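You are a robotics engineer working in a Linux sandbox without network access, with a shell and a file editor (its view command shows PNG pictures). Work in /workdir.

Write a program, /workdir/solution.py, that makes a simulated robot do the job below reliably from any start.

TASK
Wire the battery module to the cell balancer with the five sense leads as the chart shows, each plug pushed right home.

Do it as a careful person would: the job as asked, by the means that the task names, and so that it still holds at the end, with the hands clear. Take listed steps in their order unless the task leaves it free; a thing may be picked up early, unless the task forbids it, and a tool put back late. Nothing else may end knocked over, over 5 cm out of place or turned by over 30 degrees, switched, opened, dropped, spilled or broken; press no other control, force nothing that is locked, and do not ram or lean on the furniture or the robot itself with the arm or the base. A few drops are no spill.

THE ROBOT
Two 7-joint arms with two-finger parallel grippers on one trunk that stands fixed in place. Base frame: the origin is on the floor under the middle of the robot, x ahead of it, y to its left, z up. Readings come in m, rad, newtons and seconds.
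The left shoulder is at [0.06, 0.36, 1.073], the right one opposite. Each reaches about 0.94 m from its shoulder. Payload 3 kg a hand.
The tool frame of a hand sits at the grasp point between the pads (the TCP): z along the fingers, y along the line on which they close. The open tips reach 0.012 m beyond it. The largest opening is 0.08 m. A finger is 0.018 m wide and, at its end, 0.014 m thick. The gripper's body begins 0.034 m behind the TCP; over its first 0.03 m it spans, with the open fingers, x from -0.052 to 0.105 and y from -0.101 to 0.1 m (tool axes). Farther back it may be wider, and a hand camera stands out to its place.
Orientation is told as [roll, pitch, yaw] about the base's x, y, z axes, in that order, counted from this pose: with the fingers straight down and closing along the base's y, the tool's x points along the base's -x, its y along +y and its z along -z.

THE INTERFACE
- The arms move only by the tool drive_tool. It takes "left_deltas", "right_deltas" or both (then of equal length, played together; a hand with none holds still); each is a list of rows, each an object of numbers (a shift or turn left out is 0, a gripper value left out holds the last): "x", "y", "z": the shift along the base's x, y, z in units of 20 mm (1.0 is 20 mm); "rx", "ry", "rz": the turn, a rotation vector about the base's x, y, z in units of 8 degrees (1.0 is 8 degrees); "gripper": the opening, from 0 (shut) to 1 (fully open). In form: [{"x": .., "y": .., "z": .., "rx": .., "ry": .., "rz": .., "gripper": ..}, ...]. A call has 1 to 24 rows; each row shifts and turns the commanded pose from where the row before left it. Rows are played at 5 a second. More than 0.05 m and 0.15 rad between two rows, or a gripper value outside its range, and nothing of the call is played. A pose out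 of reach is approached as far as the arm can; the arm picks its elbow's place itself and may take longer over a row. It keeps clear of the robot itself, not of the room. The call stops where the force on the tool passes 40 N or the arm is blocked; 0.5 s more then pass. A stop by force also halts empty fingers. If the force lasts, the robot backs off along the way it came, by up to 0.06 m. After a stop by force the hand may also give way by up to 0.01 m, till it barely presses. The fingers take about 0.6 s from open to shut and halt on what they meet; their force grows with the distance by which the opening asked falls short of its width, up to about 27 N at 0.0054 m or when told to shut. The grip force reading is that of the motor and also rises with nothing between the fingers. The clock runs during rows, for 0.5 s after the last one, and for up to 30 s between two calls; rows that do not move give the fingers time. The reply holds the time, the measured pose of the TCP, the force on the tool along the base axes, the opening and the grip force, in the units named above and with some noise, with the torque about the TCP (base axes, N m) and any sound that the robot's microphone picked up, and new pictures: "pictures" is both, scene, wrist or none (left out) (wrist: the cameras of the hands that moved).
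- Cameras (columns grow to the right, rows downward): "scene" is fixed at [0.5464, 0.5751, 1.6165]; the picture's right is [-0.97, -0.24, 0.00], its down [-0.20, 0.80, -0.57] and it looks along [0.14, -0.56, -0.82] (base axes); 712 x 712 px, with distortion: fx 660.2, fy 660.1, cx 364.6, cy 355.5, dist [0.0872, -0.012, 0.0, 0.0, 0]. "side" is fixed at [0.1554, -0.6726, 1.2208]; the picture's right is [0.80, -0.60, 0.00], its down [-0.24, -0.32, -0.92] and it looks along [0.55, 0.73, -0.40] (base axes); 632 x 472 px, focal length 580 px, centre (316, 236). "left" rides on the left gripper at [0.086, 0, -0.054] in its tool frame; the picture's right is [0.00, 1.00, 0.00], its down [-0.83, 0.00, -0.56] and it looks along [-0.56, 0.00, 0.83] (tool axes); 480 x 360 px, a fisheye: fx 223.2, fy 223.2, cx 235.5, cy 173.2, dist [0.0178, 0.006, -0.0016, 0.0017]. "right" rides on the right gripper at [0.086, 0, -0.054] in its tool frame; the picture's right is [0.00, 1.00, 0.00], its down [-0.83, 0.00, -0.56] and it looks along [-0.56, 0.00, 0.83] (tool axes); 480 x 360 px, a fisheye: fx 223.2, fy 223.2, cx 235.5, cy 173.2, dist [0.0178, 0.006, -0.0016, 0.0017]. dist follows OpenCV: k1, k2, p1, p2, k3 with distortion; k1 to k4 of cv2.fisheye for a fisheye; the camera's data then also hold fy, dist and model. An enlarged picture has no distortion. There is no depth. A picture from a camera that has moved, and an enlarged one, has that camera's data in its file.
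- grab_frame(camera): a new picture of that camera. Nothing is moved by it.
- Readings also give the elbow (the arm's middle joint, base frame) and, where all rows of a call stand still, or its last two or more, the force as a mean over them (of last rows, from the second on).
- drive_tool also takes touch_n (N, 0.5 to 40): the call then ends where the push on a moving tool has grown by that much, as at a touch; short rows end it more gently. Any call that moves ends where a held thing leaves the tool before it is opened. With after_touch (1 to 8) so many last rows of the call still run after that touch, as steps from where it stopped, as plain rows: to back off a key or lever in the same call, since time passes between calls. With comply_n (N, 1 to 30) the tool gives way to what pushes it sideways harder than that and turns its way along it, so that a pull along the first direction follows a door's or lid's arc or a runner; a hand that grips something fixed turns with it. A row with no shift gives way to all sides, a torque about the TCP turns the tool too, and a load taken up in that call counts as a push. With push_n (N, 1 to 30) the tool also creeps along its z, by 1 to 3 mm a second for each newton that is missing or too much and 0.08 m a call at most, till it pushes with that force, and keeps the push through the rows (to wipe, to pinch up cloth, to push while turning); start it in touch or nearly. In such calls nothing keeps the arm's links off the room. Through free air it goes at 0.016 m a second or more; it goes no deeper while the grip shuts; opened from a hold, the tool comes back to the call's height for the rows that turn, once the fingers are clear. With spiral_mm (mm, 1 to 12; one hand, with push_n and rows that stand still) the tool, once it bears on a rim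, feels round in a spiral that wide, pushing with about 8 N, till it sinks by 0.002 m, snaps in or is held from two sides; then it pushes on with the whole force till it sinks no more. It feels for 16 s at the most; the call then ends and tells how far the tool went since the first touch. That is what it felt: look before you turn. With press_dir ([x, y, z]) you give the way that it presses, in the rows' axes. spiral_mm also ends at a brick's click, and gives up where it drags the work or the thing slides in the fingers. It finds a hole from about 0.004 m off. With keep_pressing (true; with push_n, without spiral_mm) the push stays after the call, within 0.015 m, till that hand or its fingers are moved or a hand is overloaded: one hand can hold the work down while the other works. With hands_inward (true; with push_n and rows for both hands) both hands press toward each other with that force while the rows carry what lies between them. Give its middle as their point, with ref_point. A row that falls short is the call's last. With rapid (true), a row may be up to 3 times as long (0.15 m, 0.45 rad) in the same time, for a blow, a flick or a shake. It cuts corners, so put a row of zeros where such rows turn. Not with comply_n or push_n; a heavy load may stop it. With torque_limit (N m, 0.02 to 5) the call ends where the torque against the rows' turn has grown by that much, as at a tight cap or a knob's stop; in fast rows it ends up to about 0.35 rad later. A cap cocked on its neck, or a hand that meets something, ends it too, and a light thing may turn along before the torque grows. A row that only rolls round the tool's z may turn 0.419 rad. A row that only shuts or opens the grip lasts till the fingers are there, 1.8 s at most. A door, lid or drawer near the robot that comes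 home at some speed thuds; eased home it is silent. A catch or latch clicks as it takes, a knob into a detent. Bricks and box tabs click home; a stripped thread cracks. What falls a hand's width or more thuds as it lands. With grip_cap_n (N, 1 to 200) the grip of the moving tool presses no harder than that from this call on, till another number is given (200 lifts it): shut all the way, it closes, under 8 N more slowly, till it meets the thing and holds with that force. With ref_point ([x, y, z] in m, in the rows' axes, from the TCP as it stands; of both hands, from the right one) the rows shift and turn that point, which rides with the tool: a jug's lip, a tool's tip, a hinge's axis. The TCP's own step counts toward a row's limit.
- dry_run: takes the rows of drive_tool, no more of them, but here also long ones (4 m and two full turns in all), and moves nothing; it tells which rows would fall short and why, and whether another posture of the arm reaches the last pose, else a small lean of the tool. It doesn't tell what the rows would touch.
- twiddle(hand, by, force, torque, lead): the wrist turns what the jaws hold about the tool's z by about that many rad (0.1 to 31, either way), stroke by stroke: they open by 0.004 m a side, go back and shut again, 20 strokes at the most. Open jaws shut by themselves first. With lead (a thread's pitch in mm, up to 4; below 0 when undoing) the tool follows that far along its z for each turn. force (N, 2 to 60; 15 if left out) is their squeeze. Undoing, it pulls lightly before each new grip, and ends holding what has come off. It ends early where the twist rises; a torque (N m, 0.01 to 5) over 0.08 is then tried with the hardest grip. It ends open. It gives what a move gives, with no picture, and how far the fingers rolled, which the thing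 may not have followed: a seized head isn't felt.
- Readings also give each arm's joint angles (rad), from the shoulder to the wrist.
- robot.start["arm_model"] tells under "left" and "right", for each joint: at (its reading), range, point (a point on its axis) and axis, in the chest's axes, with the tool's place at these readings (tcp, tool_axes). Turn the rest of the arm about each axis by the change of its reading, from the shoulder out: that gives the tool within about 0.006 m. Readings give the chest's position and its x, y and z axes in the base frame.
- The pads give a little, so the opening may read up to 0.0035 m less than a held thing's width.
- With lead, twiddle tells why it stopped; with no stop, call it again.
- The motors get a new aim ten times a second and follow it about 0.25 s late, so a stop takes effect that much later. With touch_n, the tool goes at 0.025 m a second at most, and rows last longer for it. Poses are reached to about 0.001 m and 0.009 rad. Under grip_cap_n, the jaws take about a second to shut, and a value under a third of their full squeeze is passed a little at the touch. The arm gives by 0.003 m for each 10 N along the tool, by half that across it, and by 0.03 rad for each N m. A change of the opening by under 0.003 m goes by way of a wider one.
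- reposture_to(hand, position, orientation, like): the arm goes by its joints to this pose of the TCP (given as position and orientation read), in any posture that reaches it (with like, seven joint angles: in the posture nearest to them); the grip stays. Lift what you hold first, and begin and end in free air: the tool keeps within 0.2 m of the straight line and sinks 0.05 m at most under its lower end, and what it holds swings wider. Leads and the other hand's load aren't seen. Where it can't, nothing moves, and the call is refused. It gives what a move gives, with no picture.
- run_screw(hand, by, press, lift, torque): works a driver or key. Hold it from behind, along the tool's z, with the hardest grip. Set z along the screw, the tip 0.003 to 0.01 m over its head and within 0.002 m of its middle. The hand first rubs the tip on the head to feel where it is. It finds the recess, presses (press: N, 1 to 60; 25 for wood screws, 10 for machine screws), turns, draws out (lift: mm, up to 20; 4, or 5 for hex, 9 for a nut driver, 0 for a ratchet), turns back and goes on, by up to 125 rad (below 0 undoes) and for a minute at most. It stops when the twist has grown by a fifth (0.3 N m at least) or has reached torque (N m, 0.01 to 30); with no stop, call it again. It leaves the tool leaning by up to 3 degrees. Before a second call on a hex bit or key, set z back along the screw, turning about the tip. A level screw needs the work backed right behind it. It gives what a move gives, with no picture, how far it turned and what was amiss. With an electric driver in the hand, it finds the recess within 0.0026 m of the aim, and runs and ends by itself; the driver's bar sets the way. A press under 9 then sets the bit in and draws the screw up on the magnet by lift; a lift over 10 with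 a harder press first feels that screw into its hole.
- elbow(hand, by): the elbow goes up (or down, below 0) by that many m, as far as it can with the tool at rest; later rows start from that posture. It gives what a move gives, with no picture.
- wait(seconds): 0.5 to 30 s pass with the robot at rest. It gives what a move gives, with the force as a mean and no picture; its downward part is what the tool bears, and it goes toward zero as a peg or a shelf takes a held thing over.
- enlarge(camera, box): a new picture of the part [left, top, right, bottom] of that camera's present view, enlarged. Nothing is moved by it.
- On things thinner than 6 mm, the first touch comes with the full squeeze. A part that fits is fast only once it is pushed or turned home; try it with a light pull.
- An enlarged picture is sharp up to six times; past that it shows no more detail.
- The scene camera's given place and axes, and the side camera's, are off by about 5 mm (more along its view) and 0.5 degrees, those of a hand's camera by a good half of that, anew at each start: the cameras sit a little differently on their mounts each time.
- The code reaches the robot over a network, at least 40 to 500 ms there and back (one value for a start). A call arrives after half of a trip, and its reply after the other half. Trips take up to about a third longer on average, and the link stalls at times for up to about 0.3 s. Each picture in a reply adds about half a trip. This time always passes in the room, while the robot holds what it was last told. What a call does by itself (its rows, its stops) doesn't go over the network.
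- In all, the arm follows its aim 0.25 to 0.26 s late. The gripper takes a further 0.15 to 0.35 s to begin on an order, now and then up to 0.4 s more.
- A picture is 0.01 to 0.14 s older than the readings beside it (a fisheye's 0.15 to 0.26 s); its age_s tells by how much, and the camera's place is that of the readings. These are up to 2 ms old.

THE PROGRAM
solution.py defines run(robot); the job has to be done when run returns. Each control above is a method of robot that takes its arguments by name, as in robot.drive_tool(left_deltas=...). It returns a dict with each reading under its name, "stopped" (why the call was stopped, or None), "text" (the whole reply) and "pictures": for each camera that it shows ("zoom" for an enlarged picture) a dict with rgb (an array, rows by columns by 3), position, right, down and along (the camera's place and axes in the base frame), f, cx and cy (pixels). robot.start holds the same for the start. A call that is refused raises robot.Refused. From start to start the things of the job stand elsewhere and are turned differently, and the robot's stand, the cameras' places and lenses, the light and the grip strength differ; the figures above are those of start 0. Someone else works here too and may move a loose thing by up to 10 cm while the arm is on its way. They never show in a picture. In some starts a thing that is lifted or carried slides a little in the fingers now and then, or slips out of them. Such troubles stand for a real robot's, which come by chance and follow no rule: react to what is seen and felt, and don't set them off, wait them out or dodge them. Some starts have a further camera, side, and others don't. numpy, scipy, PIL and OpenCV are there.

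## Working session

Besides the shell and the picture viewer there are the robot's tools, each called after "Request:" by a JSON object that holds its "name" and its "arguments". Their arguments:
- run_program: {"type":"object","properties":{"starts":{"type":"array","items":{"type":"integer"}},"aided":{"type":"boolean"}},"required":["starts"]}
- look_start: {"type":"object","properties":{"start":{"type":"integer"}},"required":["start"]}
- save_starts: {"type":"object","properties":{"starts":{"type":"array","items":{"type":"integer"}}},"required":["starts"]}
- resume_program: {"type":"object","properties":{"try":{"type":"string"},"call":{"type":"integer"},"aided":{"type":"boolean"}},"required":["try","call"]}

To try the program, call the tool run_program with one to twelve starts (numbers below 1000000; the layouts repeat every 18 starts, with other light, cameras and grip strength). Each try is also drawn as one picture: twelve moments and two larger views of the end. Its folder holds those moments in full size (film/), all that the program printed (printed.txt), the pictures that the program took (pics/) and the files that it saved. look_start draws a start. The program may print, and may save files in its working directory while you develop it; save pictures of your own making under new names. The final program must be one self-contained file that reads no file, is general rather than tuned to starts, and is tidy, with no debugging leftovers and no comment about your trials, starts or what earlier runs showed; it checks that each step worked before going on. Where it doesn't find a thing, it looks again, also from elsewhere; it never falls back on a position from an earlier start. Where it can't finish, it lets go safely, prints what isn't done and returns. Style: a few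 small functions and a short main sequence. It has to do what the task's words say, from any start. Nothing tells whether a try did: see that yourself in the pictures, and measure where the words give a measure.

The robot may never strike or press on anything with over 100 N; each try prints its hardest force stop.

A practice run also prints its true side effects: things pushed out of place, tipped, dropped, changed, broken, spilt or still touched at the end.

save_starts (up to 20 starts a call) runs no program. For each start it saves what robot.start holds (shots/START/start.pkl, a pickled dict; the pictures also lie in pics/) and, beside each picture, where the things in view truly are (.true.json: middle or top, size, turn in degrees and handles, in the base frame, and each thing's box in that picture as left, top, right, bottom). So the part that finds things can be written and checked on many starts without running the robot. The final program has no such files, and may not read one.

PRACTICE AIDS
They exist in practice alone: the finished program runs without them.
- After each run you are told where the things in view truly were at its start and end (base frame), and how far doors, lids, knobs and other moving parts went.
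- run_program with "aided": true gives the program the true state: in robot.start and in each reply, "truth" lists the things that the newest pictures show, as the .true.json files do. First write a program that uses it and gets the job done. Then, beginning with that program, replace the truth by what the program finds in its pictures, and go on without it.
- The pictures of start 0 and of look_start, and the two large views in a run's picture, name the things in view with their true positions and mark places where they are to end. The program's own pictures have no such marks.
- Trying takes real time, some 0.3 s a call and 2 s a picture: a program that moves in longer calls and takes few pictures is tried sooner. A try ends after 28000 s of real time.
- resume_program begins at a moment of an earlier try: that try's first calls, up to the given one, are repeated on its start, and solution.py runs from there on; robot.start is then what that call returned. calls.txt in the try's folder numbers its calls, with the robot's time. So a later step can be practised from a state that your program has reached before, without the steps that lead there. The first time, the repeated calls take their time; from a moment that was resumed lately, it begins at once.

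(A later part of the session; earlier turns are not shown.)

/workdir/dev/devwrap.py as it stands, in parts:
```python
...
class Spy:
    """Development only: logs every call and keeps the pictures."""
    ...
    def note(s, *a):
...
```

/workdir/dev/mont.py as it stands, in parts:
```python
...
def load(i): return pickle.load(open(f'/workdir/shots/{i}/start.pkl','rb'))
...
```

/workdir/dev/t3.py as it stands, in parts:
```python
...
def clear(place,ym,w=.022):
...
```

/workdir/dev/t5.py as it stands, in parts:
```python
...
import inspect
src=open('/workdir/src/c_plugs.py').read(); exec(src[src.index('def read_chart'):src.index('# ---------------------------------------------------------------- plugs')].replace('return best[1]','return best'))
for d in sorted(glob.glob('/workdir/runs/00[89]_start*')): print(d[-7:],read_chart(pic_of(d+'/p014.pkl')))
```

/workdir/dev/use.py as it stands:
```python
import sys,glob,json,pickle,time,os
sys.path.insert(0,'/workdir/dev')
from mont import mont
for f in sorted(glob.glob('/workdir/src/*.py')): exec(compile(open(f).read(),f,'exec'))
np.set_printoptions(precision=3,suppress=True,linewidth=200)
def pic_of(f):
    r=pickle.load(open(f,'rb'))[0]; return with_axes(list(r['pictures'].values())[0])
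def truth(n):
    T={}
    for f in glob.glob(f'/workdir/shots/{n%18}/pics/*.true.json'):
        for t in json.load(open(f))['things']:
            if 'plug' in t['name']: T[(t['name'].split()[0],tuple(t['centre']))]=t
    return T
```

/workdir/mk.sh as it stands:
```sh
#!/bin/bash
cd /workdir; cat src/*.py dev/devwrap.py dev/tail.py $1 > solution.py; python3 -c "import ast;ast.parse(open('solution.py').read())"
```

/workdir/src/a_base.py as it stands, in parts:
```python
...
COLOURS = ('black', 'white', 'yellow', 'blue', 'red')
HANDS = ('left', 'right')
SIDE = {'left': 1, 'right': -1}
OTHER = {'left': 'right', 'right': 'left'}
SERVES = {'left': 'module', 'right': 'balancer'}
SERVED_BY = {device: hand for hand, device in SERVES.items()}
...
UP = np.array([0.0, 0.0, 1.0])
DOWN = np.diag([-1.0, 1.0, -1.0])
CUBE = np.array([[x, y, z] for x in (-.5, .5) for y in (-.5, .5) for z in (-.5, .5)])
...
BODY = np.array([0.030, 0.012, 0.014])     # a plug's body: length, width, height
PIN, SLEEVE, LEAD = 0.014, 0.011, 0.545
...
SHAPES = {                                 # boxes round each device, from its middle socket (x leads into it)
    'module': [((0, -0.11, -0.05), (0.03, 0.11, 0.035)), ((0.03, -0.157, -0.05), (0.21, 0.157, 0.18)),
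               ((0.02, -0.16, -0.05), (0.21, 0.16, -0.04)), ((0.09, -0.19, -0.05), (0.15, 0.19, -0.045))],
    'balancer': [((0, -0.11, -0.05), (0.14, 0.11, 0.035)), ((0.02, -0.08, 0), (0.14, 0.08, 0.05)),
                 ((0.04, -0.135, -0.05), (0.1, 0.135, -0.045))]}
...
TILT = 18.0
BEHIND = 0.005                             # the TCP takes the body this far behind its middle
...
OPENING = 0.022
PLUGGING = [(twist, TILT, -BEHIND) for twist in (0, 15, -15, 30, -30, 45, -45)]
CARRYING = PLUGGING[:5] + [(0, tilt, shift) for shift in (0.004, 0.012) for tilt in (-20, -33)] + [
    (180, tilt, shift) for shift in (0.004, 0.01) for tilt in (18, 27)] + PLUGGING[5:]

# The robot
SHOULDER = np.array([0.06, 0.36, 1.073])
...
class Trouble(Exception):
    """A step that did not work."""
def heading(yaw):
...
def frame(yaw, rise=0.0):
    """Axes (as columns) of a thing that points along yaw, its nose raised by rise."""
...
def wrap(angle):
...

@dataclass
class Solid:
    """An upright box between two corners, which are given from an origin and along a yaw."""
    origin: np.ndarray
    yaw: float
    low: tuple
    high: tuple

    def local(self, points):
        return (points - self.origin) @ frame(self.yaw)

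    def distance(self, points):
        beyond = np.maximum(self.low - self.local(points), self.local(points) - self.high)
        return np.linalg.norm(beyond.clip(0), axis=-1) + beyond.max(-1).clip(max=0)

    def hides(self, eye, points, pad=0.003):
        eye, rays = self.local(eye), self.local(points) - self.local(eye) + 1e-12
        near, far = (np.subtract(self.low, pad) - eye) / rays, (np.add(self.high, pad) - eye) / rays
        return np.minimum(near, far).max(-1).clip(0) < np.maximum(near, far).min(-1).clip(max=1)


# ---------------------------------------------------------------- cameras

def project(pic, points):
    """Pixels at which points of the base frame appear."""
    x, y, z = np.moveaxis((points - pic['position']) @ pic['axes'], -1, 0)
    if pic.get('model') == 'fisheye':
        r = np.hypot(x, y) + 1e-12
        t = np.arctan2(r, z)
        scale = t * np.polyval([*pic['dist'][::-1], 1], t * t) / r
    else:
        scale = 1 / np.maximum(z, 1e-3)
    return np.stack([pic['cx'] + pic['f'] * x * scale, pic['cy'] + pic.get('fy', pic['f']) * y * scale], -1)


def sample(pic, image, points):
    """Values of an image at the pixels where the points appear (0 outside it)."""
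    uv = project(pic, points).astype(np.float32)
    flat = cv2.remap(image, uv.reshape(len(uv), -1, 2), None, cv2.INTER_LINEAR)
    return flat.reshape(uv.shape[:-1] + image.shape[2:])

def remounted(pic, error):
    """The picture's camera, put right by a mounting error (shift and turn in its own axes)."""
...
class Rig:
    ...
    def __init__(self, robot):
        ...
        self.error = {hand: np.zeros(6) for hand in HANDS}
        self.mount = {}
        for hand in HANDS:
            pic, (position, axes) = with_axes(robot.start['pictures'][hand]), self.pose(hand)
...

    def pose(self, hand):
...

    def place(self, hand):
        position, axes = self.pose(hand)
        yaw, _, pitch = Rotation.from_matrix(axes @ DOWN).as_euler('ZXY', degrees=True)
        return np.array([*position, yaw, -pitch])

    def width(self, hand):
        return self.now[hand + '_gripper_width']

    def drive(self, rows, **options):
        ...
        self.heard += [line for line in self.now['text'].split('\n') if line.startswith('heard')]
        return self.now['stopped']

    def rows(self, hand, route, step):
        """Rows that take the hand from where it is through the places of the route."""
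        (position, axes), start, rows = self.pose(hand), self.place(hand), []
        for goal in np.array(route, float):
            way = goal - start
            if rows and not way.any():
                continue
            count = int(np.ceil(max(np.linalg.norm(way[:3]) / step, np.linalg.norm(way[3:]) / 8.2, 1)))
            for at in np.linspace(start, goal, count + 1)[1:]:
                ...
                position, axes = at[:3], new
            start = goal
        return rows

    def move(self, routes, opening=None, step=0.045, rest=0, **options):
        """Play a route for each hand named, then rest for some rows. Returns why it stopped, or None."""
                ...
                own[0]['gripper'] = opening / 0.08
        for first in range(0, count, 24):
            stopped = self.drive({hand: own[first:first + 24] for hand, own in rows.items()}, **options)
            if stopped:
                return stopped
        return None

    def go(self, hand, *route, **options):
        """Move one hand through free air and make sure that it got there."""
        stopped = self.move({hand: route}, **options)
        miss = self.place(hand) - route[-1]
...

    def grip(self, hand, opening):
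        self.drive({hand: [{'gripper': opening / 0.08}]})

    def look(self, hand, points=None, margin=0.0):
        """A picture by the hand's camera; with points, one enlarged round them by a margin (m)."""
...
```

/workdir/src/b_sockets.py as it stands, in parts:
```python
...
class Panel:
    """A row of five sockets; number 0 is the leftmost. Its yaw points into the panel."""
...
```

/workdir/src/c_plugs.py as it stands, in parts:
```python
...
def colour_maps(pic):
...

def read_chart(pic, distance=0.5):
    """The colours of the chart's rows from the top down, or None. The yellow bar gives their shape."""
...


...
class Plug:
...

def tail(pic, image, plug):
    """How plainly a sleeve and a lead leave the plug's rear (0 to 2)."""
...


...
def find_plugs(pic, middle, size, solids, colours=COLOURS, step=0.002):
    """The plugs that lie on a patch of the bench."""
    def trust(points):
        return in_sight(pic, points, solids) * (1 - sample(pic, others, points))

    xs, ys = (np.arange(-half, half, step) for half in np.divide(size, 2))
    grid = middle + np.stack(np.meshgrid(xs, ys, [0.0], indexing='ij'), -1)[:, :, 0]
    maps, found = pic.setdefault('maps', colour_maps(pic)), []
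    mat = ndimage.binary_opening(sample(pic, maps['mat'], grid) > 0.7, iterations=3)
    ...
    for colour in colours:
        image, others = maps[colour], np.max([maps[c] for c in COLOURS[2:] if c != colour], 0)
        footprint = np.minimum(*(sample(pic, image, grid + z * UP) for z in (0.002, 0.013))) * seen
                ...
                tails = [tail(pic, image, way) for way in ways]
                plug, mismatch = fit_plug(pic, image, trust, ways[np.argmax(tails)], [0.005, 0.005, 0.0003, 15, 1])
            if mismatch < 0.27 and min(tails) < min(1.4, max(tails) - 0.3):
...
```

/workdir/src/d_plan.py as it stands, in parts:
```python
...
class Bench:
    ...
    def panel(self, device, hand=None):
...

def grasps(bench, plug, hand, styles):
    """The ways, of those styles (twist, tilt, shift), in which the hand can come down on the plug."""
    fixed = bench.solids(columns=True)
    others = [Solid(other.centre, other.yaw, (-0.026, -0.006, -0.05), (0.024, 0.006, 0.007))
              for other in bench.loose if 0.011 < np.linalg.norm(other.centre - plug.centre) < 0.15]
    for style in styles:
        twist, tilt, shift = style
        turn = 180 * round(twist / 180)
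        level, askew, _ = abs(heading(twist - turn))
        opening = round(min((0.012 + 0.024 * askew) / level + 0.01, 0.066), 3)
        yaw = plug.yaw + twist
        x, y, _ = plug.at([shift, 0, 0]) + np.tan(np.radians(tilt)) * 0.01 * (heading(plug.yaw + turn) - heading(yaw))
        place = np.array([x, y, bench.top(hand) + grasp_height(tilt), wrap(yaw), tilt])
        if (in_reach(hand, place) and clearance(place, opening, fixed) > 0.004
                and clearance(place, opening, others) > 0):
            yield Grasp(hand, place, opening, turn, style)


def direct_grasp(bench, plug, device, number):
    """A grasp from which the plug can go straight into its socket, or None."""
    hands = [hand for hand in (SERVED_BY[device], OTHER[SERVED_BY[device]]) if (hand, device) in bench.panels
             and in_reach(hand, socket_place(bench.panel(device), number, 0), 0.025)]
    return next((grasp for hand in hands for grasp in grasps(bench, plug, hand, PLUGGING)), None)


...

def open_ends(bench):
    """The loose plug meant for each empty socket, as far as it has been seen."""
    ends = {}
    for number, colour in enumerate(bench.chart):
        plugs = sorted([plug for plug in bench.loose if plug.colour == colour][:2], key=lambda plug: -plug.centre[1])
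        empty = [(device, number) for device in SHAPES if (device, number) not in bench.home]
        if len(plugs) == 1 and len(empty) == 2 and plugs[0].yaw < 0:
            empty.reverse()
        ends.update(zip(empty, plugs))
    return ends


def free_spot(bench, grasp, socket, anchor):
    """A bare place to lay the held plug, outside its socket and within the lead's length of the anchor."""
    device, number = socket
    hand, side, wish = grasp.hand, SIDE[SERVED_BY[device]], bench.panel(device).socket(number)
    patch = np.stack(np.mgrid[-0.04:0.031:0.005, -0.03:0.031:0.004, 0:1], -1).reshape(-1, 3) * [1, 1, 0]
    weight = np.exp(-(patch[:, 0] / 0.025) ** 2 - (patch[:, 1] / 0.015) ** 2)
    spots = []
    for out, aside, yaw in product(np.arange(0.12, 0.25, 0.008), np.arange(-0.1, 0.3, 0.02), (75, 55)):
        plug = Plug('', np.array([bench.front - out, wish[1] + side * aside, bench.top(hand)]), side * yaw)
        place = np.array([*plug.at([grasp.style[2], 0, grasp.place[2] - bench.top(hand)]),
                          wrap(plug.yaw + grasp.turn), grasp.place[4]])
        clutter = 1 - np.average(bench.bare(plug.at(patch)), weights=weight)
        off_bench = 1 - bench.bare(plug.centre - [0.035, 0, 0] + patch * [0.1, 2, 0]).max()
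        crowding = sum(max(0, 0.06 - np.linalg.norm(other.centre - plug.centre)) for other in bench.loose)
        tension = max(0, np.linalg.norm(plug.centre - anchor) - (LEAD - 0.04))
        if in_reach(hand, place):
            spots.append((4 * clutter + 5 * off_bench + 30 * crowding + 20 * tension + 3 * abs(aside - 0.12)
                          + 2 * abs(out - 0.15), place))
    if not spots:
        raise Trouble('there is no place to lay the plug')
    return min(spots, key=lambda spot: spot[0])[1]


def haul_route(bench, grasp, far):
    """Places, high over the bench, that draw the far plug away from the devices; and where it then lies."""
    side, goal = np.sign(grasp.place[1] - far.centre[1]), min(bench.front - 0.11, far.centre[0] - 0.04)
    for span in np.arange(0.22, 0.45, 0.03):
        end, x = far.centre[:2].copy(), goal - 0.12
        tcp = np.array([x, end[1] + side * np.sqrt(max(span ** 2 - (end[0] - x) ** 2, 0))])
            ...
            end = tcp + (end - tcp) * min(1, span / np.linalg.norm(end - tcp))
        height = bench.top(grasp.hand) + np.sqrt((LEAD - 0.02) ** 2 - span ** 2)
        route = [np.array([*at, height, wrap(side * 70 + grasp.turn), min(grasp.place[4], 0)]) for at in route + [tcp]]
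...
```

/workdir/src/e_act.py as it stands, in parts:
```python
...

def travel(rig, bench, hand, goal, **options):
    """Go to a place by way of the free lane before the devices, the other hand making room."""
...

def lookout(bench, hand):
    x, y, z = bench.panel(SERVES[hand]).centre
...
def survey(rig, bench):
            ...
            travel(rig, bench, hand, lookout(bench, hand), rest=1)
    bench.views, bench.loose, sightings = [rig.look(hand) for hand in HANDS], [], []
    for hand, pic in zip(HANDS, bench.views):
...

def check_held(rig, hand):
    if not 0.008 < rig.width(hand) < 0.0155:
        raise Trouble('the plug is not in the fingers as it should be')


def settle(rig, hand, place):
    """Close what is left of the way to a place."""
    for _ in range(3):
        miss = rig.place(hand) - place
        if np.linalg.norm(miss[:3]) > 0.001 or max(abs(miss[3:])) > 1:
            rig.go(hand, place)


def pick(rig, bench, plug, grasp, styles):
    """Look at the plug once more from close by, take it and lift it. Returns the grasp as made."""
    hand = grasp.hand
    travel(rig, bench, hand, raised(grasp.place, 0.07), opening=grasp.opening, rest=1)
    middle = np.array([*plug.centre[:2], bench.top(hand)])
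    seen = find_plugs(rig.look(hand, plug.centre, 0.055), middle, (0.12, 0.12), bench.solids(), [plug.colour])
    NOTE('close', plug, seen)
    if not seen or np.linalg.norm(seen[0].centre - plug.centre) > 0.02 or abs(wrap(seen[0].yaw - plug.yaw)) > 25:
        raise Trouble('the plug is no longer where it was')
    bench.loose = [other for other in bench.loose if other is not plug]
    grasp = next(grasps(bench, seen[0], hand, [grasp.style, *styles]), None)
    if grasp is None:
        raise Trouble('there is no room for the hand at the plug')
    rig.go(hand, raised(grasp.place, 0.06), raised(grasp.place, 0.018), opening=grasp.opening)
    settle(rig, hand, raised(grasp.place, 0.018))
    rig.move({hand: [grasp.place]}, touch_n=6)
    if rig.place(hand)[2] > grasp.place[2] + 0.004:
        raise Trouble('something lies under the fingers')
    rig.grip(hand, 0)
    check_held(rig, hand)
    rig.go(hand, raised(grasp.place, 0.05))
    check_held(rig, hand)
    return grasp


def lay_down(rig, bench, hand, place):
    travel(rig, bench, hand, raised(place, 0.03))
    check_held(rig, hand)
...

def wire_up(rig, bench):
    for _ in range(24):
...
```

```bash
cd /workdir && cp -r src /tmp/src_v1 && python3 - <<'E'
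import re
p='src/a_base.py'; s=open(p).read()
s=s.replace('''PLUGGING = [(twist, TILT, -BEHIND) for twist in (0, 15, -15, 30, -30, 45, -45)]
CARRYING = PLUGGING[:5] + [(0, tilt, shift) for shift in (0.004, 0.012) for tilt in (-20, -33)] + [
    (180, tilt, shift) for shift in (0.004, 0.01) for tilt in (18, 27)] + PLUGGING[5:]
''','''TWISTS = (0, 15, -15, 28, -28)             # the shutting fingers turn a plug straight by this much
PLUGGING = [(twist, TILT, -BEHIND) for twist in TWISTS]
CARRYING = PLUGGING + [(turn + twist, tilt, shift) for twist in TWISTS for shift in (0.004, 0.011)
                       for turn, tilt in ((0, 0), (0, -20), (0, -33), (180, 18), (180, 27))]
''')
s=s.replace('''        self.mount = {}
''','''        self.aim = {hand: self.pose(hand) for hand in HANDS}
        self.mount = {}
''')
s=s.replace('''    def place(self, hand):
        position, axes = self.pose(hand)
        yaw, _, pitch = Rotation.from_matrix(axes @ DOWN).as_euler('ZXY', degrees=True)
        return np.array([*position, yaw, -pitch])

    def width(self, hand):
        return self.now[hand + '_gripper_width']
''','''    def place(self, hand):
        position, axes = self.pose(hand)
        yaw, _, pitch = Rotation.from_matrix(axes @ DOWN).as_euler('ZXY', degrees=True)
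        return np.array([*position, yaw, -pitch])

    def holds_plug(self, hand):
        return self.now[hand + '_gripper_force'] > 12 and 0.009 < self.now[hand + '_gripper_width'] < 0.0145
''')
s=s.replace('''        (position, axes), start, rows = self.pose(hand), self.place(hand), []
        for goal in np.array(route, float):
            way = goal - start
            if rows and not way.any():
                continue
''','''        (position, axes), start, rows = self.aim[hand], self.place(hand), []
        for goal in np.array(route, float):
            way = goal - start
            if rows and not way.any():
                continue
''')
s=s.replace('''            start = goal
        return rows
''','''            start = goal
        self.aim[hand] = position, axes
        return rows
''')
s=s.replace('''        for first in range(0, count, 24):
            stopped = self.drive({hand: own[first:first + 24] for hand, own in rows.items()}, **options)
            if stopped:
                return stopped
        return None
''','''        for first in range(0, count, 24):
            stopped = self.drive({hand: own[first:first + 24] for hand, own in rows.items()}, **options)
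            if stopped:
                return stopped
        for hand in routes:
            if np.linalg.norm(self.aim[hand][0] - self.pose(hand)[0]) > 0.004:
                self.aim[hand] = self.pose(hand)
        return None
''')
s=s.replace('''        return self.now['stopped']
''','''        if self.now['stopped'] or 'push_n' in options:
            self.aim.update({hand: self.pose(hand) for hand in rows})
        return self.now['stopped']
''')
s=s.replace('''    def grip(self, hand, opening):
        self.drive({hand: [{'gripper': opening / 0.08}]})
''','''    def settle(self, hand, place):
        """Close what is left of the way to a place."""
        for _ in range(2):
            miss = self.place(hand) - place
            if np.linalg.norm(miss[:3]) > 0.0012 or max(abs(wrap(miss[3:]))) > 1:
                self.aim[hand] = self.pose(hand)
                self.go(hand, place, rest=1)

    def grip(self, hand, opening, **options):
        self.drive({hand: [{'gripper': opening / 0.08}]}, **options)
''')
open(p,'w').write(s)

p='src/c_plugs.py'; s=open(p).read()
a=s.index('@dataclass\nclass Plug'); b=s.index('def tail(')
s=s[:a]+'''@dataclass
class Plug:
    """A plug's colour, the middle of its body, the way that its pin points and how much lies over it."""
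    colour: str
    centre: np.ndarray
    yaw: float
    rise: float = 0.0
    roll: float = 0.0
    cover: float = 0.0

    def at(self, offset):
        return self.centre + np.asarray(offset) @ frame(self.yaw, self.rise).T

    @property
    def parts(self):
        """The corners of its body and of the sleeve behind it."""
        c, s, _ = heading(self.roll)
        return (self.at(CUBE * BODY @ [[1, 0, 0], [0, c, s], [0, -s, c]]),
                self.at(CUBE * [SLEEVE, 0.0055, 0.0055] - [(BODY[0] + SLEEVE) / 2, 0, 0]))


def in_sight(pic, points, solids=()):
    """Which points the camera sees, clear of the picture's edge, the fingers and the solids."""
    uv, (_, down, along) = project(pic, points), np.moveaxis((points - pic['position']) @ pic['axes'], -1, 0)
    seen = ((uv > 1) & (uv < np.array(pic['rgb'].shape[1::-1]) - 2)).all(-1) & (down < 0.25 * along)
    for solid in solids:
        seen &= ~solid.hides(pic['position'], points)
    return seen


class Window:
    """What a picture shows of a plug's colour, on a plane through the plug that faces the camera."""
    GRID = np.mgrid[-45:46, -45:46].reshape(2, -1).T * 0.0008

    def __init__(self, pic, plug, solids):
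        self.eye, ray = pic['position'], plug.centre - pic['position']
        self.depth = np.linalg.norm(ray)
        self.axes = frame(np.degrees(np.arctan2(ray[1], ray[0])), np.degrees(np.arcsin(ray[2] / self.depth)))
        self.blur = max(0.0007, 1.2 * self.depth / pic['f'])
        behind = self.eye + 1.5 * (ray + self.GRID @ self.axes[:, 1:].T)
        shares = {colour: sample(pic, pic['maps'][colour], behind) for colour in COLOURS}
        self.shown, self.seen = shares.pop(plug.colour), in_sight(pic, behind, solids)
        self.foreign = (np.max(list(shares.values()), 0) - self.shown).clip(0)
        self.weight = self.seen * (1 - np.max([shares.get(colour, 0 * self.shown) for colour in COLOURS[2:]], 0))

    def outside(self, plug, cells=slice(None)):
        """How far the cells lie outside the plug's outline."""
        distances = []
        for corners in plug.parts:
            seen = (corners - self.eye) @ self.axes
            seen = seen[:, 1:] * self.depth / seen[:, :1]
            hull = seen[cv2.convexHull(seen.astype(np.float32), returnPoints=False).ravel()]
            normals = (np.roll(hull, -1, 0) - hull) @ [[0, -1], [1, 0]]
            normals /= np.linalg.norm(normals, axis=1, keepdims=True) + 1e-12
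            distances.append((normals @ self.GRID[cells].T - (hull * normals).sum(1)[:, None]).max(0))
        return np.minimum(*distances)

    def misses(self, plug, cells, swell):
        drawn = 0.5 - 0.5 * np.tanh((self.outside(plug, cells) - swell) / self.blur)
        return (drawn - self.shown[cells]) * self.weight[cells]


def fit_plug(pics, plug, spread, solids):
    """The plug moved, within a spread (along, across, up, yaw, rise, roll), till its outline fits all
    the pictures; and the mismatch that is left."""
    def moved(v):
        v = v[:6] * spread
        return Plug(plug.colour, plug.at(v[:3]), wrap(plug.yaw + v[3]), plug.rise + v[4], plug.roll + v[5])

    def misses(v):
        return np.concatenate([w.misses(moved(v), cells, v[6] * 0.0002) for w, cells in zip(windows, near)] + [v])

    windows, v = [Window(pic, plug, solids) for pic in pics], np.zeros(7)
    for band in (0.008, 0.004):
        near = [np.flatnonzero(window.outside(moved(v)) < band) for window in windows]
        fit = optimize.least_squares(misses, v, method='lm', max_nfev=70)
        v = fit.x
    found, counted = moved(v), sum(np.sum(w.weight[cells] ** 2) for w, cells in zip(windows, near))
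    found.cover = min(np.average(w.foreign, weights=(w.outside(found) < -0.0005) + 1e-9) for w in windows)
    return found, np.sqrt((np.sum(fit.fun[:-7] ** 2) + 5) / (counted + 5))


def pin_down(pics, plug, top, solids):
    """The plug's whole pose from close pictures taken from two sides, or None if it is not there."""
    grid = np.mgrid[-0.05:0.05:0.002, -0.05:0.05:0.002, 0.007:0.06:0.003].reshape(3, 50, -1).T + [*plug.centre[:2], top]
    score = -2 * np.linalg.norm(grid - plug.centre, axis=-1)
    for pic in pics:
        width = 0.005 * pic['f'] / np.linalg.norm(plug.centre - pic['position'])
        score += sample(pic, cv2.GaussianBlur(pic['maps'][plug.colour], (0, 0), width), grid)
    start, loose = grid[np.unravel_index(score.argmax(), score.shape)], [0.008, 0.008, 0.006, 15, 10, 20]
    fits = [fit_plug(pics, Plug(plug.colour, start, plug.yaw, 0, roll), loose, solids) for roll in (0, 40, -40)]
    found, mismatch = min(fits, key=lambda fit: fit[1])
    NOTE('pin', found, np.array([fit[1] for fit in fits]))
    return found if mismatch < 0.25 else None


'''+s[b:]
s=s.replace('''    def trust(points):
        return in_sight(pic, points, solids) * (1 - sample(pic, others, points))

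    xs, ys''','''    xs, ys''')
s=s.replace("maps, found = pic.setdefault('maps', colour_maps(pic)), []","maps, found = pic['maps'], []")
s=s.replace("image, others = maps[colour], np.max([maps[c] for c in COLOURS[2:] if c != colour], 0)","image = maps[colour]")
s=s.replace("plug, mismatch = fit_plug(pic, image, trust, ways[np.argmax(tails)], [0.005, 0.005, 0.0003, 15, 1])","plug, mismatch = fit_plug([pic], ways[np.argmax(tails)], [0.005, 0.005, 0.0003, 15, 1, 3], solids)")
s=s.replace('''def read_chart(pic''','''def coloured(pic):
    return {**pic, 'maps': colour_maps(pic)}


def read_chart(pic''')
open(p,'w').write(s)
E
cd dev && cat > t6.py <<'E'
from use import *
NOTE=print
YM=pickle.load(open('ym.pkl','rb'))
for n in range(18):
    ym=YM[n]; b=Bench(chart=list(COLOURS))
    b.panels={('left','module'):Panel(np.array([.773,ym,.79]),0),('right','balancer'):Panel(np.array([.773,ym-.3,.79]),0)}
    if not in_reach('right', socket_place(b.panel('balancer'), 0, 0), 0.03): b.panels['left','balancer']=b.panel('balancer')
    for (c,p),t in truth(n).items():
        L=p[1]>ym-0.1; yaw=wrap(t['yaw']-90) if L else wrap(t['yaw']+90)
        b.loose.append(Plug(c,np.array(p)-0.002*heading(yaw),yaw))
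    t0=time.time(); e=open_ends(b); out=[]
    for s,p in e.items():
        g=direct_grasp(b,p,*s)
        if not g:
            g=any_grasp(b,p); out.append(f'{s[0][0]}{s[1]}:{(g.hand[0],*g.style) if g else None}')
        elif g.hand!=SERVED_BY[s[0]]: out.append(f'{s[0][0]}{s[1]} by {g.hand}')
    print(n,round(ym,3),len(b.panels),*out,round(time.time()-t0,1))
E
python3 t6.py
```

```text
0 0.175 2 b0:None m2:('l', 0, -33, 0.004) b2:None m4:None 0.2
1 0.375 3 m0:('l', 0, -20, 0.011) b0 by left b1 by left m2:('l', 208, 27, 0.011) b2:('r', 0, -33, 0.004) m4:None 0.2
2 0.375 3 b0 by left b1 by left m2:('l', 0, -20, 0.004) b2:None m4:('l', 28, -33, 0.004) 0.2
3 0.275 2 m0:('l', 0, 0, 0.004) m2:None b2:('r', 0, -33, 0.004) m4:None 0.2
4 0.275 2 b0:None m2:('l', 0, -20, 0.004) b2:None m3:None m4:None 0.3
5 0.225 2 b0:None m2:('l', 0, 0, 0.004) b2:None m4:('l', 208, 18, 0.004) 0.2
6 0.325 3 m0:None b0:('r', 0, 18.0, -0.005) m2:('l', 0, -20, 0.004) b2:None m4:None 0.3
7 0.375 3 b0 by left b1 by left m2:None b2:('l', -28, -33, 0.004) m4:None 0.2
8 0.375 3 m0:('l', 0, 0, 0.004) b0 by left b1 by left m2:None b2:None m4:('l', 15, -20, 0.004) b4:('r', 0, -20, 0.004) 0.2
9 0.275 2 m2:('l', 0, 0, 0.004) b2:None m4:('l', 208, 18, 0.004) 0.2
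10 0.275 2 m2:('l', 0, -20, 0.004) b2:None m4:None 0.2
11 0.275 2 m2:None b2:('r', 0, -33, 0.004) m4:('l', 15, -20, 0.004) 0.1
12 0.325 3 b0 by left b2:None b4:('r', 0, 0, 0.004) 0.1
13 0.275 2 m2:('l', 0, 0, 0.004) b2:None m3:None m4:('l', 28, -33, 0.004) b4:('r', -15, -33, 0.004) 0.2
14 0.225 2 m0:('l', 28, -33, 0.011) m2:('l', 0, -20, 0.004) b2:None m4:None 0.2
15 0.275 2 m0:('l', 0, 0, 0.004) b0:None m2:None b2:('r', 0, -20, 0.004) m4:None 0.3
16 0.175 2 b2:None m4:('l', 28, -33, 0.004) 0.1
17 0.375 3 b0 by left b1 by left m2:('l', 0, -20, 0.004) b2:None m3:None m4:('l', 208, 18, 0.011) b4:('r', 0, -20, 0.004) 0.3
```

```bash
cd /workdir/dev && cat > t11.py <<'E'
from use import *
NOTE=print
YM=pickle.load(open('ym.pkl','rb'))
def stretch(hand,place):
    fingers = frame(*place[3:]) @ -UP
    arm = place[:3] - 0.21 * fingers - SHOULDER * [1, SIDE[hand], 1]
    along = arm @ fingers
    return np.hypot(np.linalg.norm(arm - along * fingers) - 0.088, along)
for n in (7,8):
    ym=YM[n]; b=Bench(chart=list(COLOURS))
    b.panels={('left','module'):Panel(np.array([.773,ym,.79]),0),('right','balancer'):Panel(np.array([.773,ym-.3,.79]),0)}
    for (c,p),t in truth(n).items():
        L=p[1]>ym-0.1; yaw=wrap(t['yaw']-90) if L else wrap(t['yaw']+90)
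        if c!='yellow': continue
        plug=Plug(c,np.array(p)-0.002*heading(yaw),yaw); print(n,plug)
        res=[]
        for hand in HANDS:
          for turn in (0,180):
            for twist in (0,15,-15,28,-28):
              for tilt in range(-48,31,6):
                for shift in (-.005,0.004,0.011,0.016):
                    level, askew, _ = abs(heading(twist)); opening = round(min((0.012 + 0.024 * askew) / level + 0.01, 0.066), 3)
                    y=plug.yaw+turn+twist
                    place=np.array([*plug.at([shift,0,0])[:2],.74+grasp_height(tilt),wrap(y),tilt])
                    if not -135 < SIDE[hand] * place[3] < 125: continue
                    cl=clearance(place,opening,b.solids()); st=stretch(hand,place)
                    res.append((round(min(cl-0.004,(0.71-st)/2),4),hand,turn,twist,tilt,shift,round(cl,4),round(st,3)))
        for r in sorted(res)[::-1][:6]: print('   ',r)
E
python3 t11.py | sed 's/np.float64//g'
```

```text
7 Plug(colour='yellow', centre=array([0.776, 0.535, 0.747]), yaw=70.0, rise=0.0, roll=0.0, cover=0.0)
    ((-0.0018), 'left', 0, 28, -48, 0.016, (0.0022), (0.712))
    ((-0.0021), 'left', 180, 15, 30, 0.016, (0.0019), (0.711))
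    ((-0.0021), 'left', 0, 28, -42, 0.011, (0.0019), (0.7))
    ((-0.0021), 'left', 0, 15, -30, 0.016, (0.0019), (0.711))
    ((-0.0023), 'left', 0, 28, -48, 0.011, (0.0017), (0.708))
    ((-0.0029), 'left', 0, 28, -36, 0.011, (0.0011), (0.693))
7 Plug(colour='yellow', centre=array([0.714, 0.002, 0.747]), yaw=-97.0, rise=0.0, roll=0.0, cover=0.0)
    ((0.0145), 'left', 0, -28, -42, 0.016, (0.0198), (0.681))
    ((0.0135), 'left', 0, -28, -48, 0.011, (0.0197), (0.683))
    ((0.0121), 'left', 0, -28, -48, 0.016, (0.0243), (0.686))
    ((0.0113), 'left', 0, -28, -36, 0.016, (0.0153), (0.677))
    ((0.0111), 'left', 0, -28, -42, 0.011, (0.0151), (0.678))
    ((0.0096), 'left', 0, -28, -48, 0.004, (0.0136), (0.679))
8 Plug(colour='yellow', centre=array([0.777, 0.536, 0.747]), yaw=82.0, rise=0.0, roll=0.0, cover=0.0)
    ((0.0004), 'left', 0, 15, -42, 0.016, (0.0044), (0.704))
    ((-0.0003), 'left', 0, 15, -36, 0.011, (0.0037), (0.694))
    ((-0.0007), 'left', 0, 15, -42, 0.011, (0.0033), (0.701))
    ((-0.0008), 'left', 180, 28, 30, 0.016, (0.0032), (0.667))
    ((-0.0008), 'left', 0, 15, -36, 0.016, (0.0032), (0.696))
    ((-0.0009), 'left', 0, 15, -48, 0.011, (0.0031), (0.71))
8 Plug(colour='yellow', centre=array([ 0.727, -0.002,  0.747]), yaw=-95.0, rise=0.0, roll=0.0, cover=0.0)
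    ((0.0075), 'right', 0, -28, -48, 0.016, (0.0115), (0.588))
    ((0.0066), 'right', 0, -28, -42, 0.016, (0.0106), (0.591))
    ((0.0063), 'right', 0, -28, -48, 0.011, (0.0103), (0.59))
    ((0.0059), 'left', 0, -28, -42, 0.016, (0.0106), (0.698))
    ((0.0057), 'right', 0, -28, -36, 0.016, (0.0097), (0.596))
    ((0.0057), 'left', 0, -28, -36, 0.016, (0.0097), (0.694))
```

```bash
cd /workdir && python3 - <<'E'
p='src/a_base.py'; s=open(p).read()
s=s.replace("((0, 0), (0, -20), (0, -33), (180, 18), (180, 27))]","((0, 0), (0, -20), (0, -32), (180, 18), (180, 27), (0, -42))]")
open(p,'w').write(s)

p='src/d_plan.py'; s=open(p).read()
a=s.index('def grasps('); b=s.index('def direct_grasp(')
s=s[:a]+'''def grasps(bench, plug, hand, styles):
    """The ways, of those styles (twist, tilt, shift), in which the hand can come down on the plug."""
    fixed = bench.solids(columns=True)
    others = [Solid(other.centre, other.yaw, (-0.026, -0.006, -0.05), (0.024, 0.006, 0.007))
              for other in bench.loose if 0.011 < np.linalg.norm(other.centre - plug.centre) < 0.15]
    width = max(BODY[1:] @ abs(heading(plug.roll)[:2]), BODY[1])
    for style in styles:
        twist, tilt, shift = style
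        turn = 180 * round(twist / 180)
        level, askew, _ = abs(heading(twist - turn))
        opening = round((width + 0.024 * askew) / level + 0.01, 3)
        yaw = plug.yaw + twist
        tcp = plug.at([shift, 0, grasp_height(tilt) - BODY[2] / 2])
        tcp += np.tan(np.radians(tilt)) * 0.01 * (heading(plug.yaw + turn) - heading(yaw))
        tilt = np.clip(tilt + plug.rise * heading(twist)[0], -42, 28)
        place = np.array([*tcp[:2], max(tcp[2], bench.top(hand) + grasp_height(tilt)), wrap(yaw), tilt])
        if (in_reach(hand, place) and clearance(place, opening, fixed) > 0.004
                and clearance(place, opening, others) > 0):
            yield Grasp(hand, place, opening, turn, style)


'''+s[b:]
a=s.index('def open_ends('); b=s.index('def haul_route(')
s=s[:a]+'''def open_ends(bench):
    """The loose plug meant for each empty socket, as far as it has been seen."""
    ends = {}
    for number, colour in enumerate(bench.chart):
        plugs = sorted([plug for plug in bench.loose if plug.colour == colour][:2], key=lambda plug: -plug.centre[1])
        empty = [(device, number) for device in SHAPES if (device, number) not in bench.home]
        middle = np.mean([bench.panel(device).socket(number)[1] for device in SHAPES])
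        if len(plugs) == 1 and plugs[0].centre[1] < middle:
            empty.reverse()
        ends.update(zip(empty, plugs))
    return ends


def distance_to_line(point, a, b):
    share = np.clip((point - a)[:2] @ (b - a)[:2] / ((b - a)[:2] @ (b - a)[:2] + 1e-9), 0, 1)
    return np.linalg.norm((a + share * (b - a) - point)[:2])


def free_spot(bench, grasp, wish, anchor, yaws):
    """A place for the hand, near a wish, at which the held plug comes to lie on bare mat, its lead
    neither taut from the anchor nor across other plugs."""
    hand, spots = grasp.hand, []
    patch = np.stack(np.mgrid[-0.04:0.031:0.005, -0.03:0.031:0.004, 0:1], -1).reshape(-1, 3) * [1, 1, 0]
    weight = np.exp(-(patch[:, 0] / 0.025) ** 2 - (patch[:, 1] / 0.015) ** 2)
    for out, aside, yaw in product(np.arange(0.12, 0.25, 0.008), np.arange(-0.16, 0.17, 0.02), yaws):
        plug = Plug('', np.array([bench.front - out, wish[1] + aside, bench.top(hand)]), yaw)
        place = np.array([*plug.at([grasp.style[2], 0, grasp_height(grasp.style[1])]),
                          wrap(yaw + grasp.turn), grasp.style[1]])
        clutter = 1 - np.average(bench.bare(plug.at(patch)), weights=weight)
        off_bench = 1 - bench.bare(plug.centre - [0.035, 0, 0] + patch * [0.1, 2, 0]).max()
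        crowding = sum(max(0, 0.06 - np.linalg.norm(other.centre - plug.centre))
                       + max(0, 0.02 - distance_to_line(other.centre, plug.centre, anchor)) for other in bench.loose)
        tension = max(0, np.linalg.norm(plug.centre - anchor) - (LEAD - 0.04))
        if in_reach(hand, place):
            spots.append((4 * clutter + 5 * off_bench + 30 * crowding + 20 * tension
                          + 4 * np.linalg.norm((plug.centre - wish)[:2]), place))
    if not spots:
        raise Trouble('there is no place to lay the plug')
    return min(spots, key=lambda spot: spot[0])[1]


'''+s[b:]
s=s.replace("min(bench.front - 0.11, far.centre[0] - 0.04)","min(bench.front - 0.1, far.centre[0] - 0.03)").replace("(LEAD - 0.02) ** 2","(LEAD - 0.03) ** 2")
open(p,'w').write(s)

p='src/e_act.py'; s=open(p).read()
a=s.index('def travel('); b=s.index('def lookout(')
s=s[:a]+'''def travel(rig, bench, hand, goal, first=(), **options):
    """Go to a place over the leads, if need be by the lane before the devices; the other hand makes room."""
    lane, height = bench.front - 0.13, bench.top(hand) + 0.1
    start, end = np.array(first[-1] if first else rig.place(hand)), np.array(goal)
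    start[2], end[2] = max(start[2], height), max(end[2], height)
    route = [start, end]
    if min(clearance(at, OPENING, bench.solids()) for at in np.linspace(start, end, 12)[1:-1]) < 0.012:
        route[1:1] = [np.r_[min(at[0], lane), at[1:]] for at in route]
    aside = rig.place(OTHER[hand])
    if SIDE[hand] * (goal[1] - aside[1]) < 0.3:
        rig.go(OTHER[hand], [min(aside[0], lane - 0.05), goal[1] - SIDE[hand] * 0.36, *aside[2:]])
    rig.go(hand, *first, *route, goal, **options)


'''+s[b:]
s=s.replace("[rig.look(hand) for hand in HANDS], [], []","[coloured(rig.look(hand)) for hand in HANDS], [], []")
a=s.index('def check_held('); 
s=s[:a]+'''def check_held(rig, hand):
    if not rig.holds_plug(hand):
        raise Trouble('the plug is not in the fingers as it should be')


def look_closely(rig, bench, plug, grasp):
    """The plug as it is seen from two sides."""
    hand, above = grasp.hand, raised(grasp.place, 0.08)
    across = min((heading(above[3] + turn) for turn in (90, -90)), key=lambda way: way[0])
    pics = []
    for place in (above + [*0.06 * across + 0.03 * UP, 0, -8], above):
        travel(rig, bench, hand, place, opening=grasp.opening, rest=2)
        pics.append(coloured(rig.look(hand, plug.centre, 0.06)))
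    seen = pin_down(pics, plug, bench.top(hand), bench.solids())
    CHECK(rig, seen, plug)
    if seen is None:
        raise Trouble('the plug is no longer where it was')
    return seen


def pick(rig, bench, socket, plug, grasp, styles):
    """Take a plug and lift it. Returns the grasp as made."""
    hand, seen = grasp.hand, look_closely(rig, bench, plug, grasp)
    if seen.cover > 0.06 and not bench.failures[socket]:
        raise Trouble('a lead lies over the plug')
    bench.loose = [other for other in bench.loose if other is not plug]
    grasp = next(grasps(bench, seen, hand, [grasp.style, *styles]), None)
    if grasp is None:
        raise Trouble('there is no room for the hand at the plug')
    SPOIL(grasp)
    rig.go(hand, raised(grasp.place, 0.05), raised(grasp.place, 0.018), opening=grasp.opening, rest=1)
    rig.settle(hand, raised(grasp.place, 0.018))
    rig.move({hand: [grasp.place]}, touch_n=6)
    if rig.place(hand)[2] > grasp.place[2] + 0.004:
        raise Trouble('something lies under the fingers')
    rig.grip(hand, 0)
    check_held(rig, hand)
    rig.go(hand, raised(grasp.place, 0.02), grasp.place + [*0.06 * UP - 0.012 * heading(seen.yaw), 0, 0])
    check_held(rig, hand)
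    return grasp


def lay_down(rig, bench, hand, place):
    travel(rig, bench, hand, raised(place, 0.02))
    check_held(rig, hand)
    rig.move({hand: [raised(place, 0.0005)]}, touch_n=4)
    let_go(rig, hand)


def let_go(rig, hand):
    rig.grip(hand, OPENING)
    rig.go(hand, raised(rig.place(hand), 0.05))


def shift(rig, bench, socket, plug, grasp, far, haul):
    """Move a plug to a free spot; with haul, first draw the lead's far plug away from the devices."""
    grasp, anchor = pick(rig, bench, socket, plug, grasp, CARRYING), far.centre
    side, wish = SIDE[SERVED_BY[socket[0]]], plug.centre
    if haul:
        route, anchor = haul_route(bench, grasp, far)
        NOTE('haul', route, anchor)
        travel(rig, bench, grasp.hand, route[0])
        rig.go(grasp.hand, route[1], step=0.025)
        PEEK(rig, OTHER[grasp.hand])
        bench.loose, wish = [other for other in bench.loose if other is not far], anchor + [0, side * LEAD, 0]
    lay_down(rig, bench, grasp.hand, free_spot(bench, grasp, wish, anchor, (side * 80, side * 60)))


def press_home(rig, hand, panel, **options):
    """Push the held plug toward the panel. Tells whether it snapped in."""
    rig.heard.clear()
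    rig.drive({hand: [{}, {}]}, push_n=18, press_dir=heading(panel.yaw).tolist(), **options)
    return any('snap' in line for line in rig.heard)


def plug_in(rig, bench, socket, plug, grasp):
    hand, (device, number) = grasp.hand, socket
    panel = bench.panel(device, hand)
    grasp = pick(rig, bench, socket, plug, grasp, PLUGGING)
    travel(rig, bench, hand, socket_place(panel, number, 0.028), rest=1)
    check_held(rig, hand)
    PEEK(rig, hand, True)
    home = press_home(rig, hand, panel, spiral_mm=5)
    NOTE('depth', (rig.place(hand) - socket_place(panel, number, 0)) * [1e3, 1e3, 1e3, 1, 1], home)
    home = home or RESCUE(rig, hand, panel, number)
    if not home:
        PEEK(rig, hand, True)
        rig.go(hand, socket_place(panel, number, 0.05))
        side = SIDE[SERVED_BY[device]]
        lay_down(rig, bench, hand, free_spot(bench, grasp, panel.socket(number) + [-0.12, side * 0.04, 0],
                                             panel.socket(number) - [0.2, side * 0.1, 0], (side * 30, side * 60)))
        raise Trouble('the plug did not go home')
    bench.home.add(socket)
    let_go(rig, hand)


# ---------------------------------------------------------------- the job

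def plugging_cost(bench, socket, ends, far):
    """Inner sockets are filled first, and no lead is to be pulled taut or laid over other loose plugs."""
    device, number = socket
    side, at = SIDE[SERVED_BY[device]], bench.panel(device).socket(number)
    inward = sum(d == device and side * (n - number) > 0 for d, n in ends)
    fenced = sum(s[0] == device and s != socket and side * (p.centre[1] - at[1]) < 0.03 for s, p in ends.items())
    taut = max(0, np.linalg.norm(far.centre - at + [0.06, 0, 0]) - (LEAD - 0.08))
    return 0.6 * inward + 0.5 * fenced + 10 * taut + 20 * min(ends[socket].cover, 0.1)


def next_step(bench):
    """What to do now, as (socket, action, arguments), or None. Hemmed-in plugs are freed first."""
    ends = open_ends(bench)
    direct = {socket: direct_grasp(bench, plug, *socket) for socket, plug in ends.items()}
    carry = {socket: direct[socket] or any_grasp(bench, plug) for socket, plug in ends.items()}
    steps = []
    for socket, plug in ends.items():
        mate = (SERVES[OTHER[SERVED_BY[socket[0]]]], socket[1])
        far = ends.get(mate) or Plug(plug.colour, bench.panel(mate[0]).socket(mate[1]), 0)
        if direct[socket]:
            steps.append((5 + plugging_cost(bench, socket, ends, far), socket, plug_in, (plug, direct[socket])))
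        elif carry[socket]:
            haul = mate in ends and not carry[mate]
            steps.append((plug.centre[0] + 10 * plug.cover, socket, shift, (plug, carry[socket], far, haul)))
        elif carry.get(mate):
            steps.append((plug.centre[0] + 10 * far.cover, mate, shift, (far, carry[mate], plug, True)))
    NOTE('ends', *(f'{s[0][0]}{s[1]}({1e3 * (bench.front - p.centre[0]):.0f},{1e3 * (p.centre[1] - bench.panel(s[0]).socket(s[1])[1]):.0f},{p.yaw:.0f}){direct[s].style[0] if direct[s] else "c" if carry[s] else "X"}{"" if p.cover < 0.02 else f"/{p.cover:.2f}"}' for s, p in ends.items()))
    steps = [step for step in steps if bench.failures[step[1]] < 4]
    return min(steps, key=lambda step: step[0] + 1.5 * bench.failures[step[1]])[1:] if steps else None


'''+s[s.index('def wire_up('):]
open(p,'w').write(s)
E
cat > dev/tail.py <<'E'
_run = run
def NOTE(*a): SPY.note('#', *(f'{x.colour}{(x.centre*1e3).round(1)} y{x.yaw:.1f} p{x.rise:.1f} r{x.roll:.0f} c{x.cover:.2f}' if isinstance(x, Plug) else x for x in a))
def PEEK(rig, hand, held=False):
    if held:
        p, axes = rig.pose(hand); rig.look(hand, p + axes @ [0, 0, 0.01], 0.035)
    else: rig.look(hand)
    t = SPY.truth
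    if t: SPY.note('# truth', [(x['name'][:3], x['centre'], x['yaw'], x.get('tilt')) for x in t if 'plug' in x['name'] and (not held or np.linalg.norm(x['centre'] - rig.pose(hand)[0]) < 0.03)])
def CHECK(rig, seen, plug):
    NOTE('guess', plug)
    t = SPY.truth
    if t: SPY.note('# true', [(x['centre'], x['yaw'], x.get('tilt')) for x in t if 'plug' in x['name'] and plug.colour in x['name'] and np.linalg.norm(x['centre'] - plug.centre) < 0.1])
def SPOIL(grasp): pass
def RESCUE(rig, hand, panel, number): return False
def run(robot):
    global SPY
    SPY = Spy(robot)
    _run(SPY)
E
cat > dev/x1.py <<'E'
ERRS = [10, -10, -16, 10, -10, -16, 10, -10, -16, 10, -10, -16]
COUNT = [0]
def SPOIL(grasp):
    if grasp.style[1] == TILT and PLUG[0]:
        e = ERRS[COUNT[0] % len(ERRS)]; COUNT[0] += 1
        grasp.place[4] += e; grasp.place[2] += grasp_height(grasp.place[4]) - grasp_height(TILT); NOTE('spoil', e)
PLUG = [False]
_plug_in = plug_in
def plug_in(*a):
    PLUG[0] = True
    try: _plug_in(*a)
    finally: PLUG[0] = False
RC = [0]
def RESCUE(rig, hand, panel, number):
    gap = (socket_place(panel, number, 0) - rig.place(hand))[:3] @ heading(panel.yaw)
    NOTE('gap', gap, rig.now[hand + '_moment'])
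    if gap > 0.0115: return False
    PEEK(rig, hand, True)
    RC[0] += 1
    if RC[0] % 2:
        NOTE('regrip')
        rig.grip(hand, 0.018)
        PEEK(rig, hand, True)
        rig.go(hand, socket_place(panel, number, gap))
        PEEK(rig, hand, True)
        rig.grip(hand, 0)
    else:
        NOTE('soft')
        rig.grip(hand, 0, grip_cap_n=3)
        rig.move({hand: [socket_place(panel, number, gap - 0.001)]})
        PEEK(rig, hand, True)
        rig.move({hand: [socket_place(panel, number, 0.001)]}, step=0.002)
        PEEK(rig, hand, True)
        rig.grip(hand, 0, grip_cap_n=200)
    pre = any('snap' in l for l in rig.heard)
    home = press_home(rig, hand, panel, spiral_mm=2) or pre
    NOTE('depth2', (rig.place(hand) - socket_place(panel, number, 0)) * [1e3, 1e3, 1e3, 1, 1], home)
    PEEK(rig, hand, True)
    return home
E
./mk.sh dev/x1.py; cd dev; python3 t6.py | cut -c1-200 | sed -n '8,9p'
cat > t12.py <<'E'
from use import *
NOTE=print
d='/workdir/runs/010_start52'
import re
L=open(d+'/log.txt').read().split('\n')
E={'left':np.array([-1.4763,1.3918,-3.2109,-1.459,0.3676,-3.8871])/1e3,'right':np.array([-1.9455,-0.7519,-2.0461,-9.6419,-7.7564,7.0088])/1e3}
for l,m in zip(L,L[1:]):
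    if m.startswith('# close'):
        n=int(l.split()[0]); h=l.split()[2]
        if n not in (41,97,171,195,234,288,295,323): continue
        g=re.search(r"colour='(\w+)', centre=array\((\[.*?\])\), yaw=np.float64\((.*?)\)",m)
        plug=Plug(g[1],np.array(eval(g[2])),float(g[3]))
        pic=coloured(remounted(pic_of(f'{d}/p{n:03d}.pkl'),E[h])); t0=time.time()
        print(n,end=' '); pin_down([pic],plug,.746-.007,[]); print('   ',time.time()-t0, [(x['centre'],x['yaw'],x.get('tilt')) for x in pickle.load(open(f'{d}/p{n:03d}.pkl','rb'))[0]['truth'] if g[1]+' plug'==x['name']])
E
python3 t12.py | sed 's/np.float64//g' | cut -c1-260
```

```text
7 0.375 3 b0 by left b1 by left m2:None b2:('l', -28, -32, 0.004) m4:None 0.3
8 0.375 3 m0:('l', 0, 0, 0.004) b0 by left b1 by left m2:None b2:('r', -28, -42, 0.004) m4:('l', 15, -20, 0.004) b4:('r', 0, -20, 0.004) 0.3
41 Traceback (most recent call last):
  File "/workdir/dev/t12.py", line 14, in <module>
    print(n,end=' '); pin_down([pic],plug,.746-.007,[]); print('   ',time.time()-t0, [(x['centre'],x['yaw'],x.get('tilt')) for x in pickle.load(open(f'{d}/p{n:03d}.pkl','rb'))[0]['truth'] if g[1]+' plug'==x['name']])
                      ~~~~~~~~^^^^^^^^^^^^^^^^^^^^^^^^^
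  File "/workdir/src/c_plugs.py", line 159, in pin_down
    NOTE('pin', found, np.array([fit[1] for fit in fits]))
    ^^^^
NameError: name 'NOTE' is not defined
```

```bash
cd /workdir/dev && cat >> use.py <<'E'
def NOTE(*a): print(*(f'{x.colour}{(x.centre*1e3).round(1)} y{x.yaw:.1f} p{x.rise:.1f} r{x.roll:.0f} c{x.cover:.2f}' if isinstance(x, Plug) else x for x in a))
E
sed -i '/^NOTE=print/d' t12.py; python3 t12.py | cut -c1-260
```

```text
41 pin yellow[692.1 362.7 743.4] y92.0 p19.0 r-5 c0.01 [0.215 0.21  0.209]
    0.3814377784729004 [([0.692, 0.365, 0.747], -178.0, 90), ([0.715, -0.178, 0.747], -178.0, 90)]
97 pin white[ 543.5 -117.5  800.7] y-86.8 p17.4 r-44 c0.00 [0.088 0.064 0.061]
    0.5304155349731445 [([0.588, 0.365, 0.747], 177.0, 90), ([0.562, -0.178, 0.747], 177.0, 90)]
171 pin white[ 625.1 -230.9  736.1] y-60.9 p20.1 r-17 c0.00 [0.224 0.22  0.219]
    0.17963862419128418 [([0.584, 0.267, 0.747], -180.0, 90), ([0.623, -0.223, 0.75], -152.0, 75)]
195 pin white[ 579.1 -218.6  743.2] y-50.8 p-13.1 r44 c0.00 [0.185 0.181 0.222]
    0.2698845863342285 [([0.584, 0.263, 0.747], -179.0, 90), ([0.576, -0.213, 0.753], -158.0, 72)]
234 pin white[585.6 265.6 742.3] y90.6 p0.3 r-1 c0.00 [0.22  0.255 0.256]
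    0.2724299430847168 [([0.584, 0.263, 0.747], -179.0, 90), ([0.577, -0.213, 0.753], -158.0, 72)]
288 pin black[636.4 223.5 734.1] y94.1 p27.2 r20 c0.13 [0.374 0.336 0.34 ]
    0.4576869010925293 [([0.638, 0.225, 0.746], -175.0, 90), ([0.76, -0.046, 0.79], -89.0, 90)]
295 pin yellow[672.6 268.4 742.6] y0.8 p-8.7 r-27 c0.00 [0.305 0.205 0.188]
    0.3963775634765625 [([0.666, 0.266, 0.752], 98.0, 76), ([0.759, -0.125, 0.79], -91.0, 90)]
323 pin white[617.1 355.1 739.2] y83.1 p18.5 r15 c0.01 [0.269 0.253 0.255]
    0.27123236656188965 [([0.617, 0.352, 0.746], 95.0, 90), ([0.623, -0.151, 0.748], 103.0, 82)]
```

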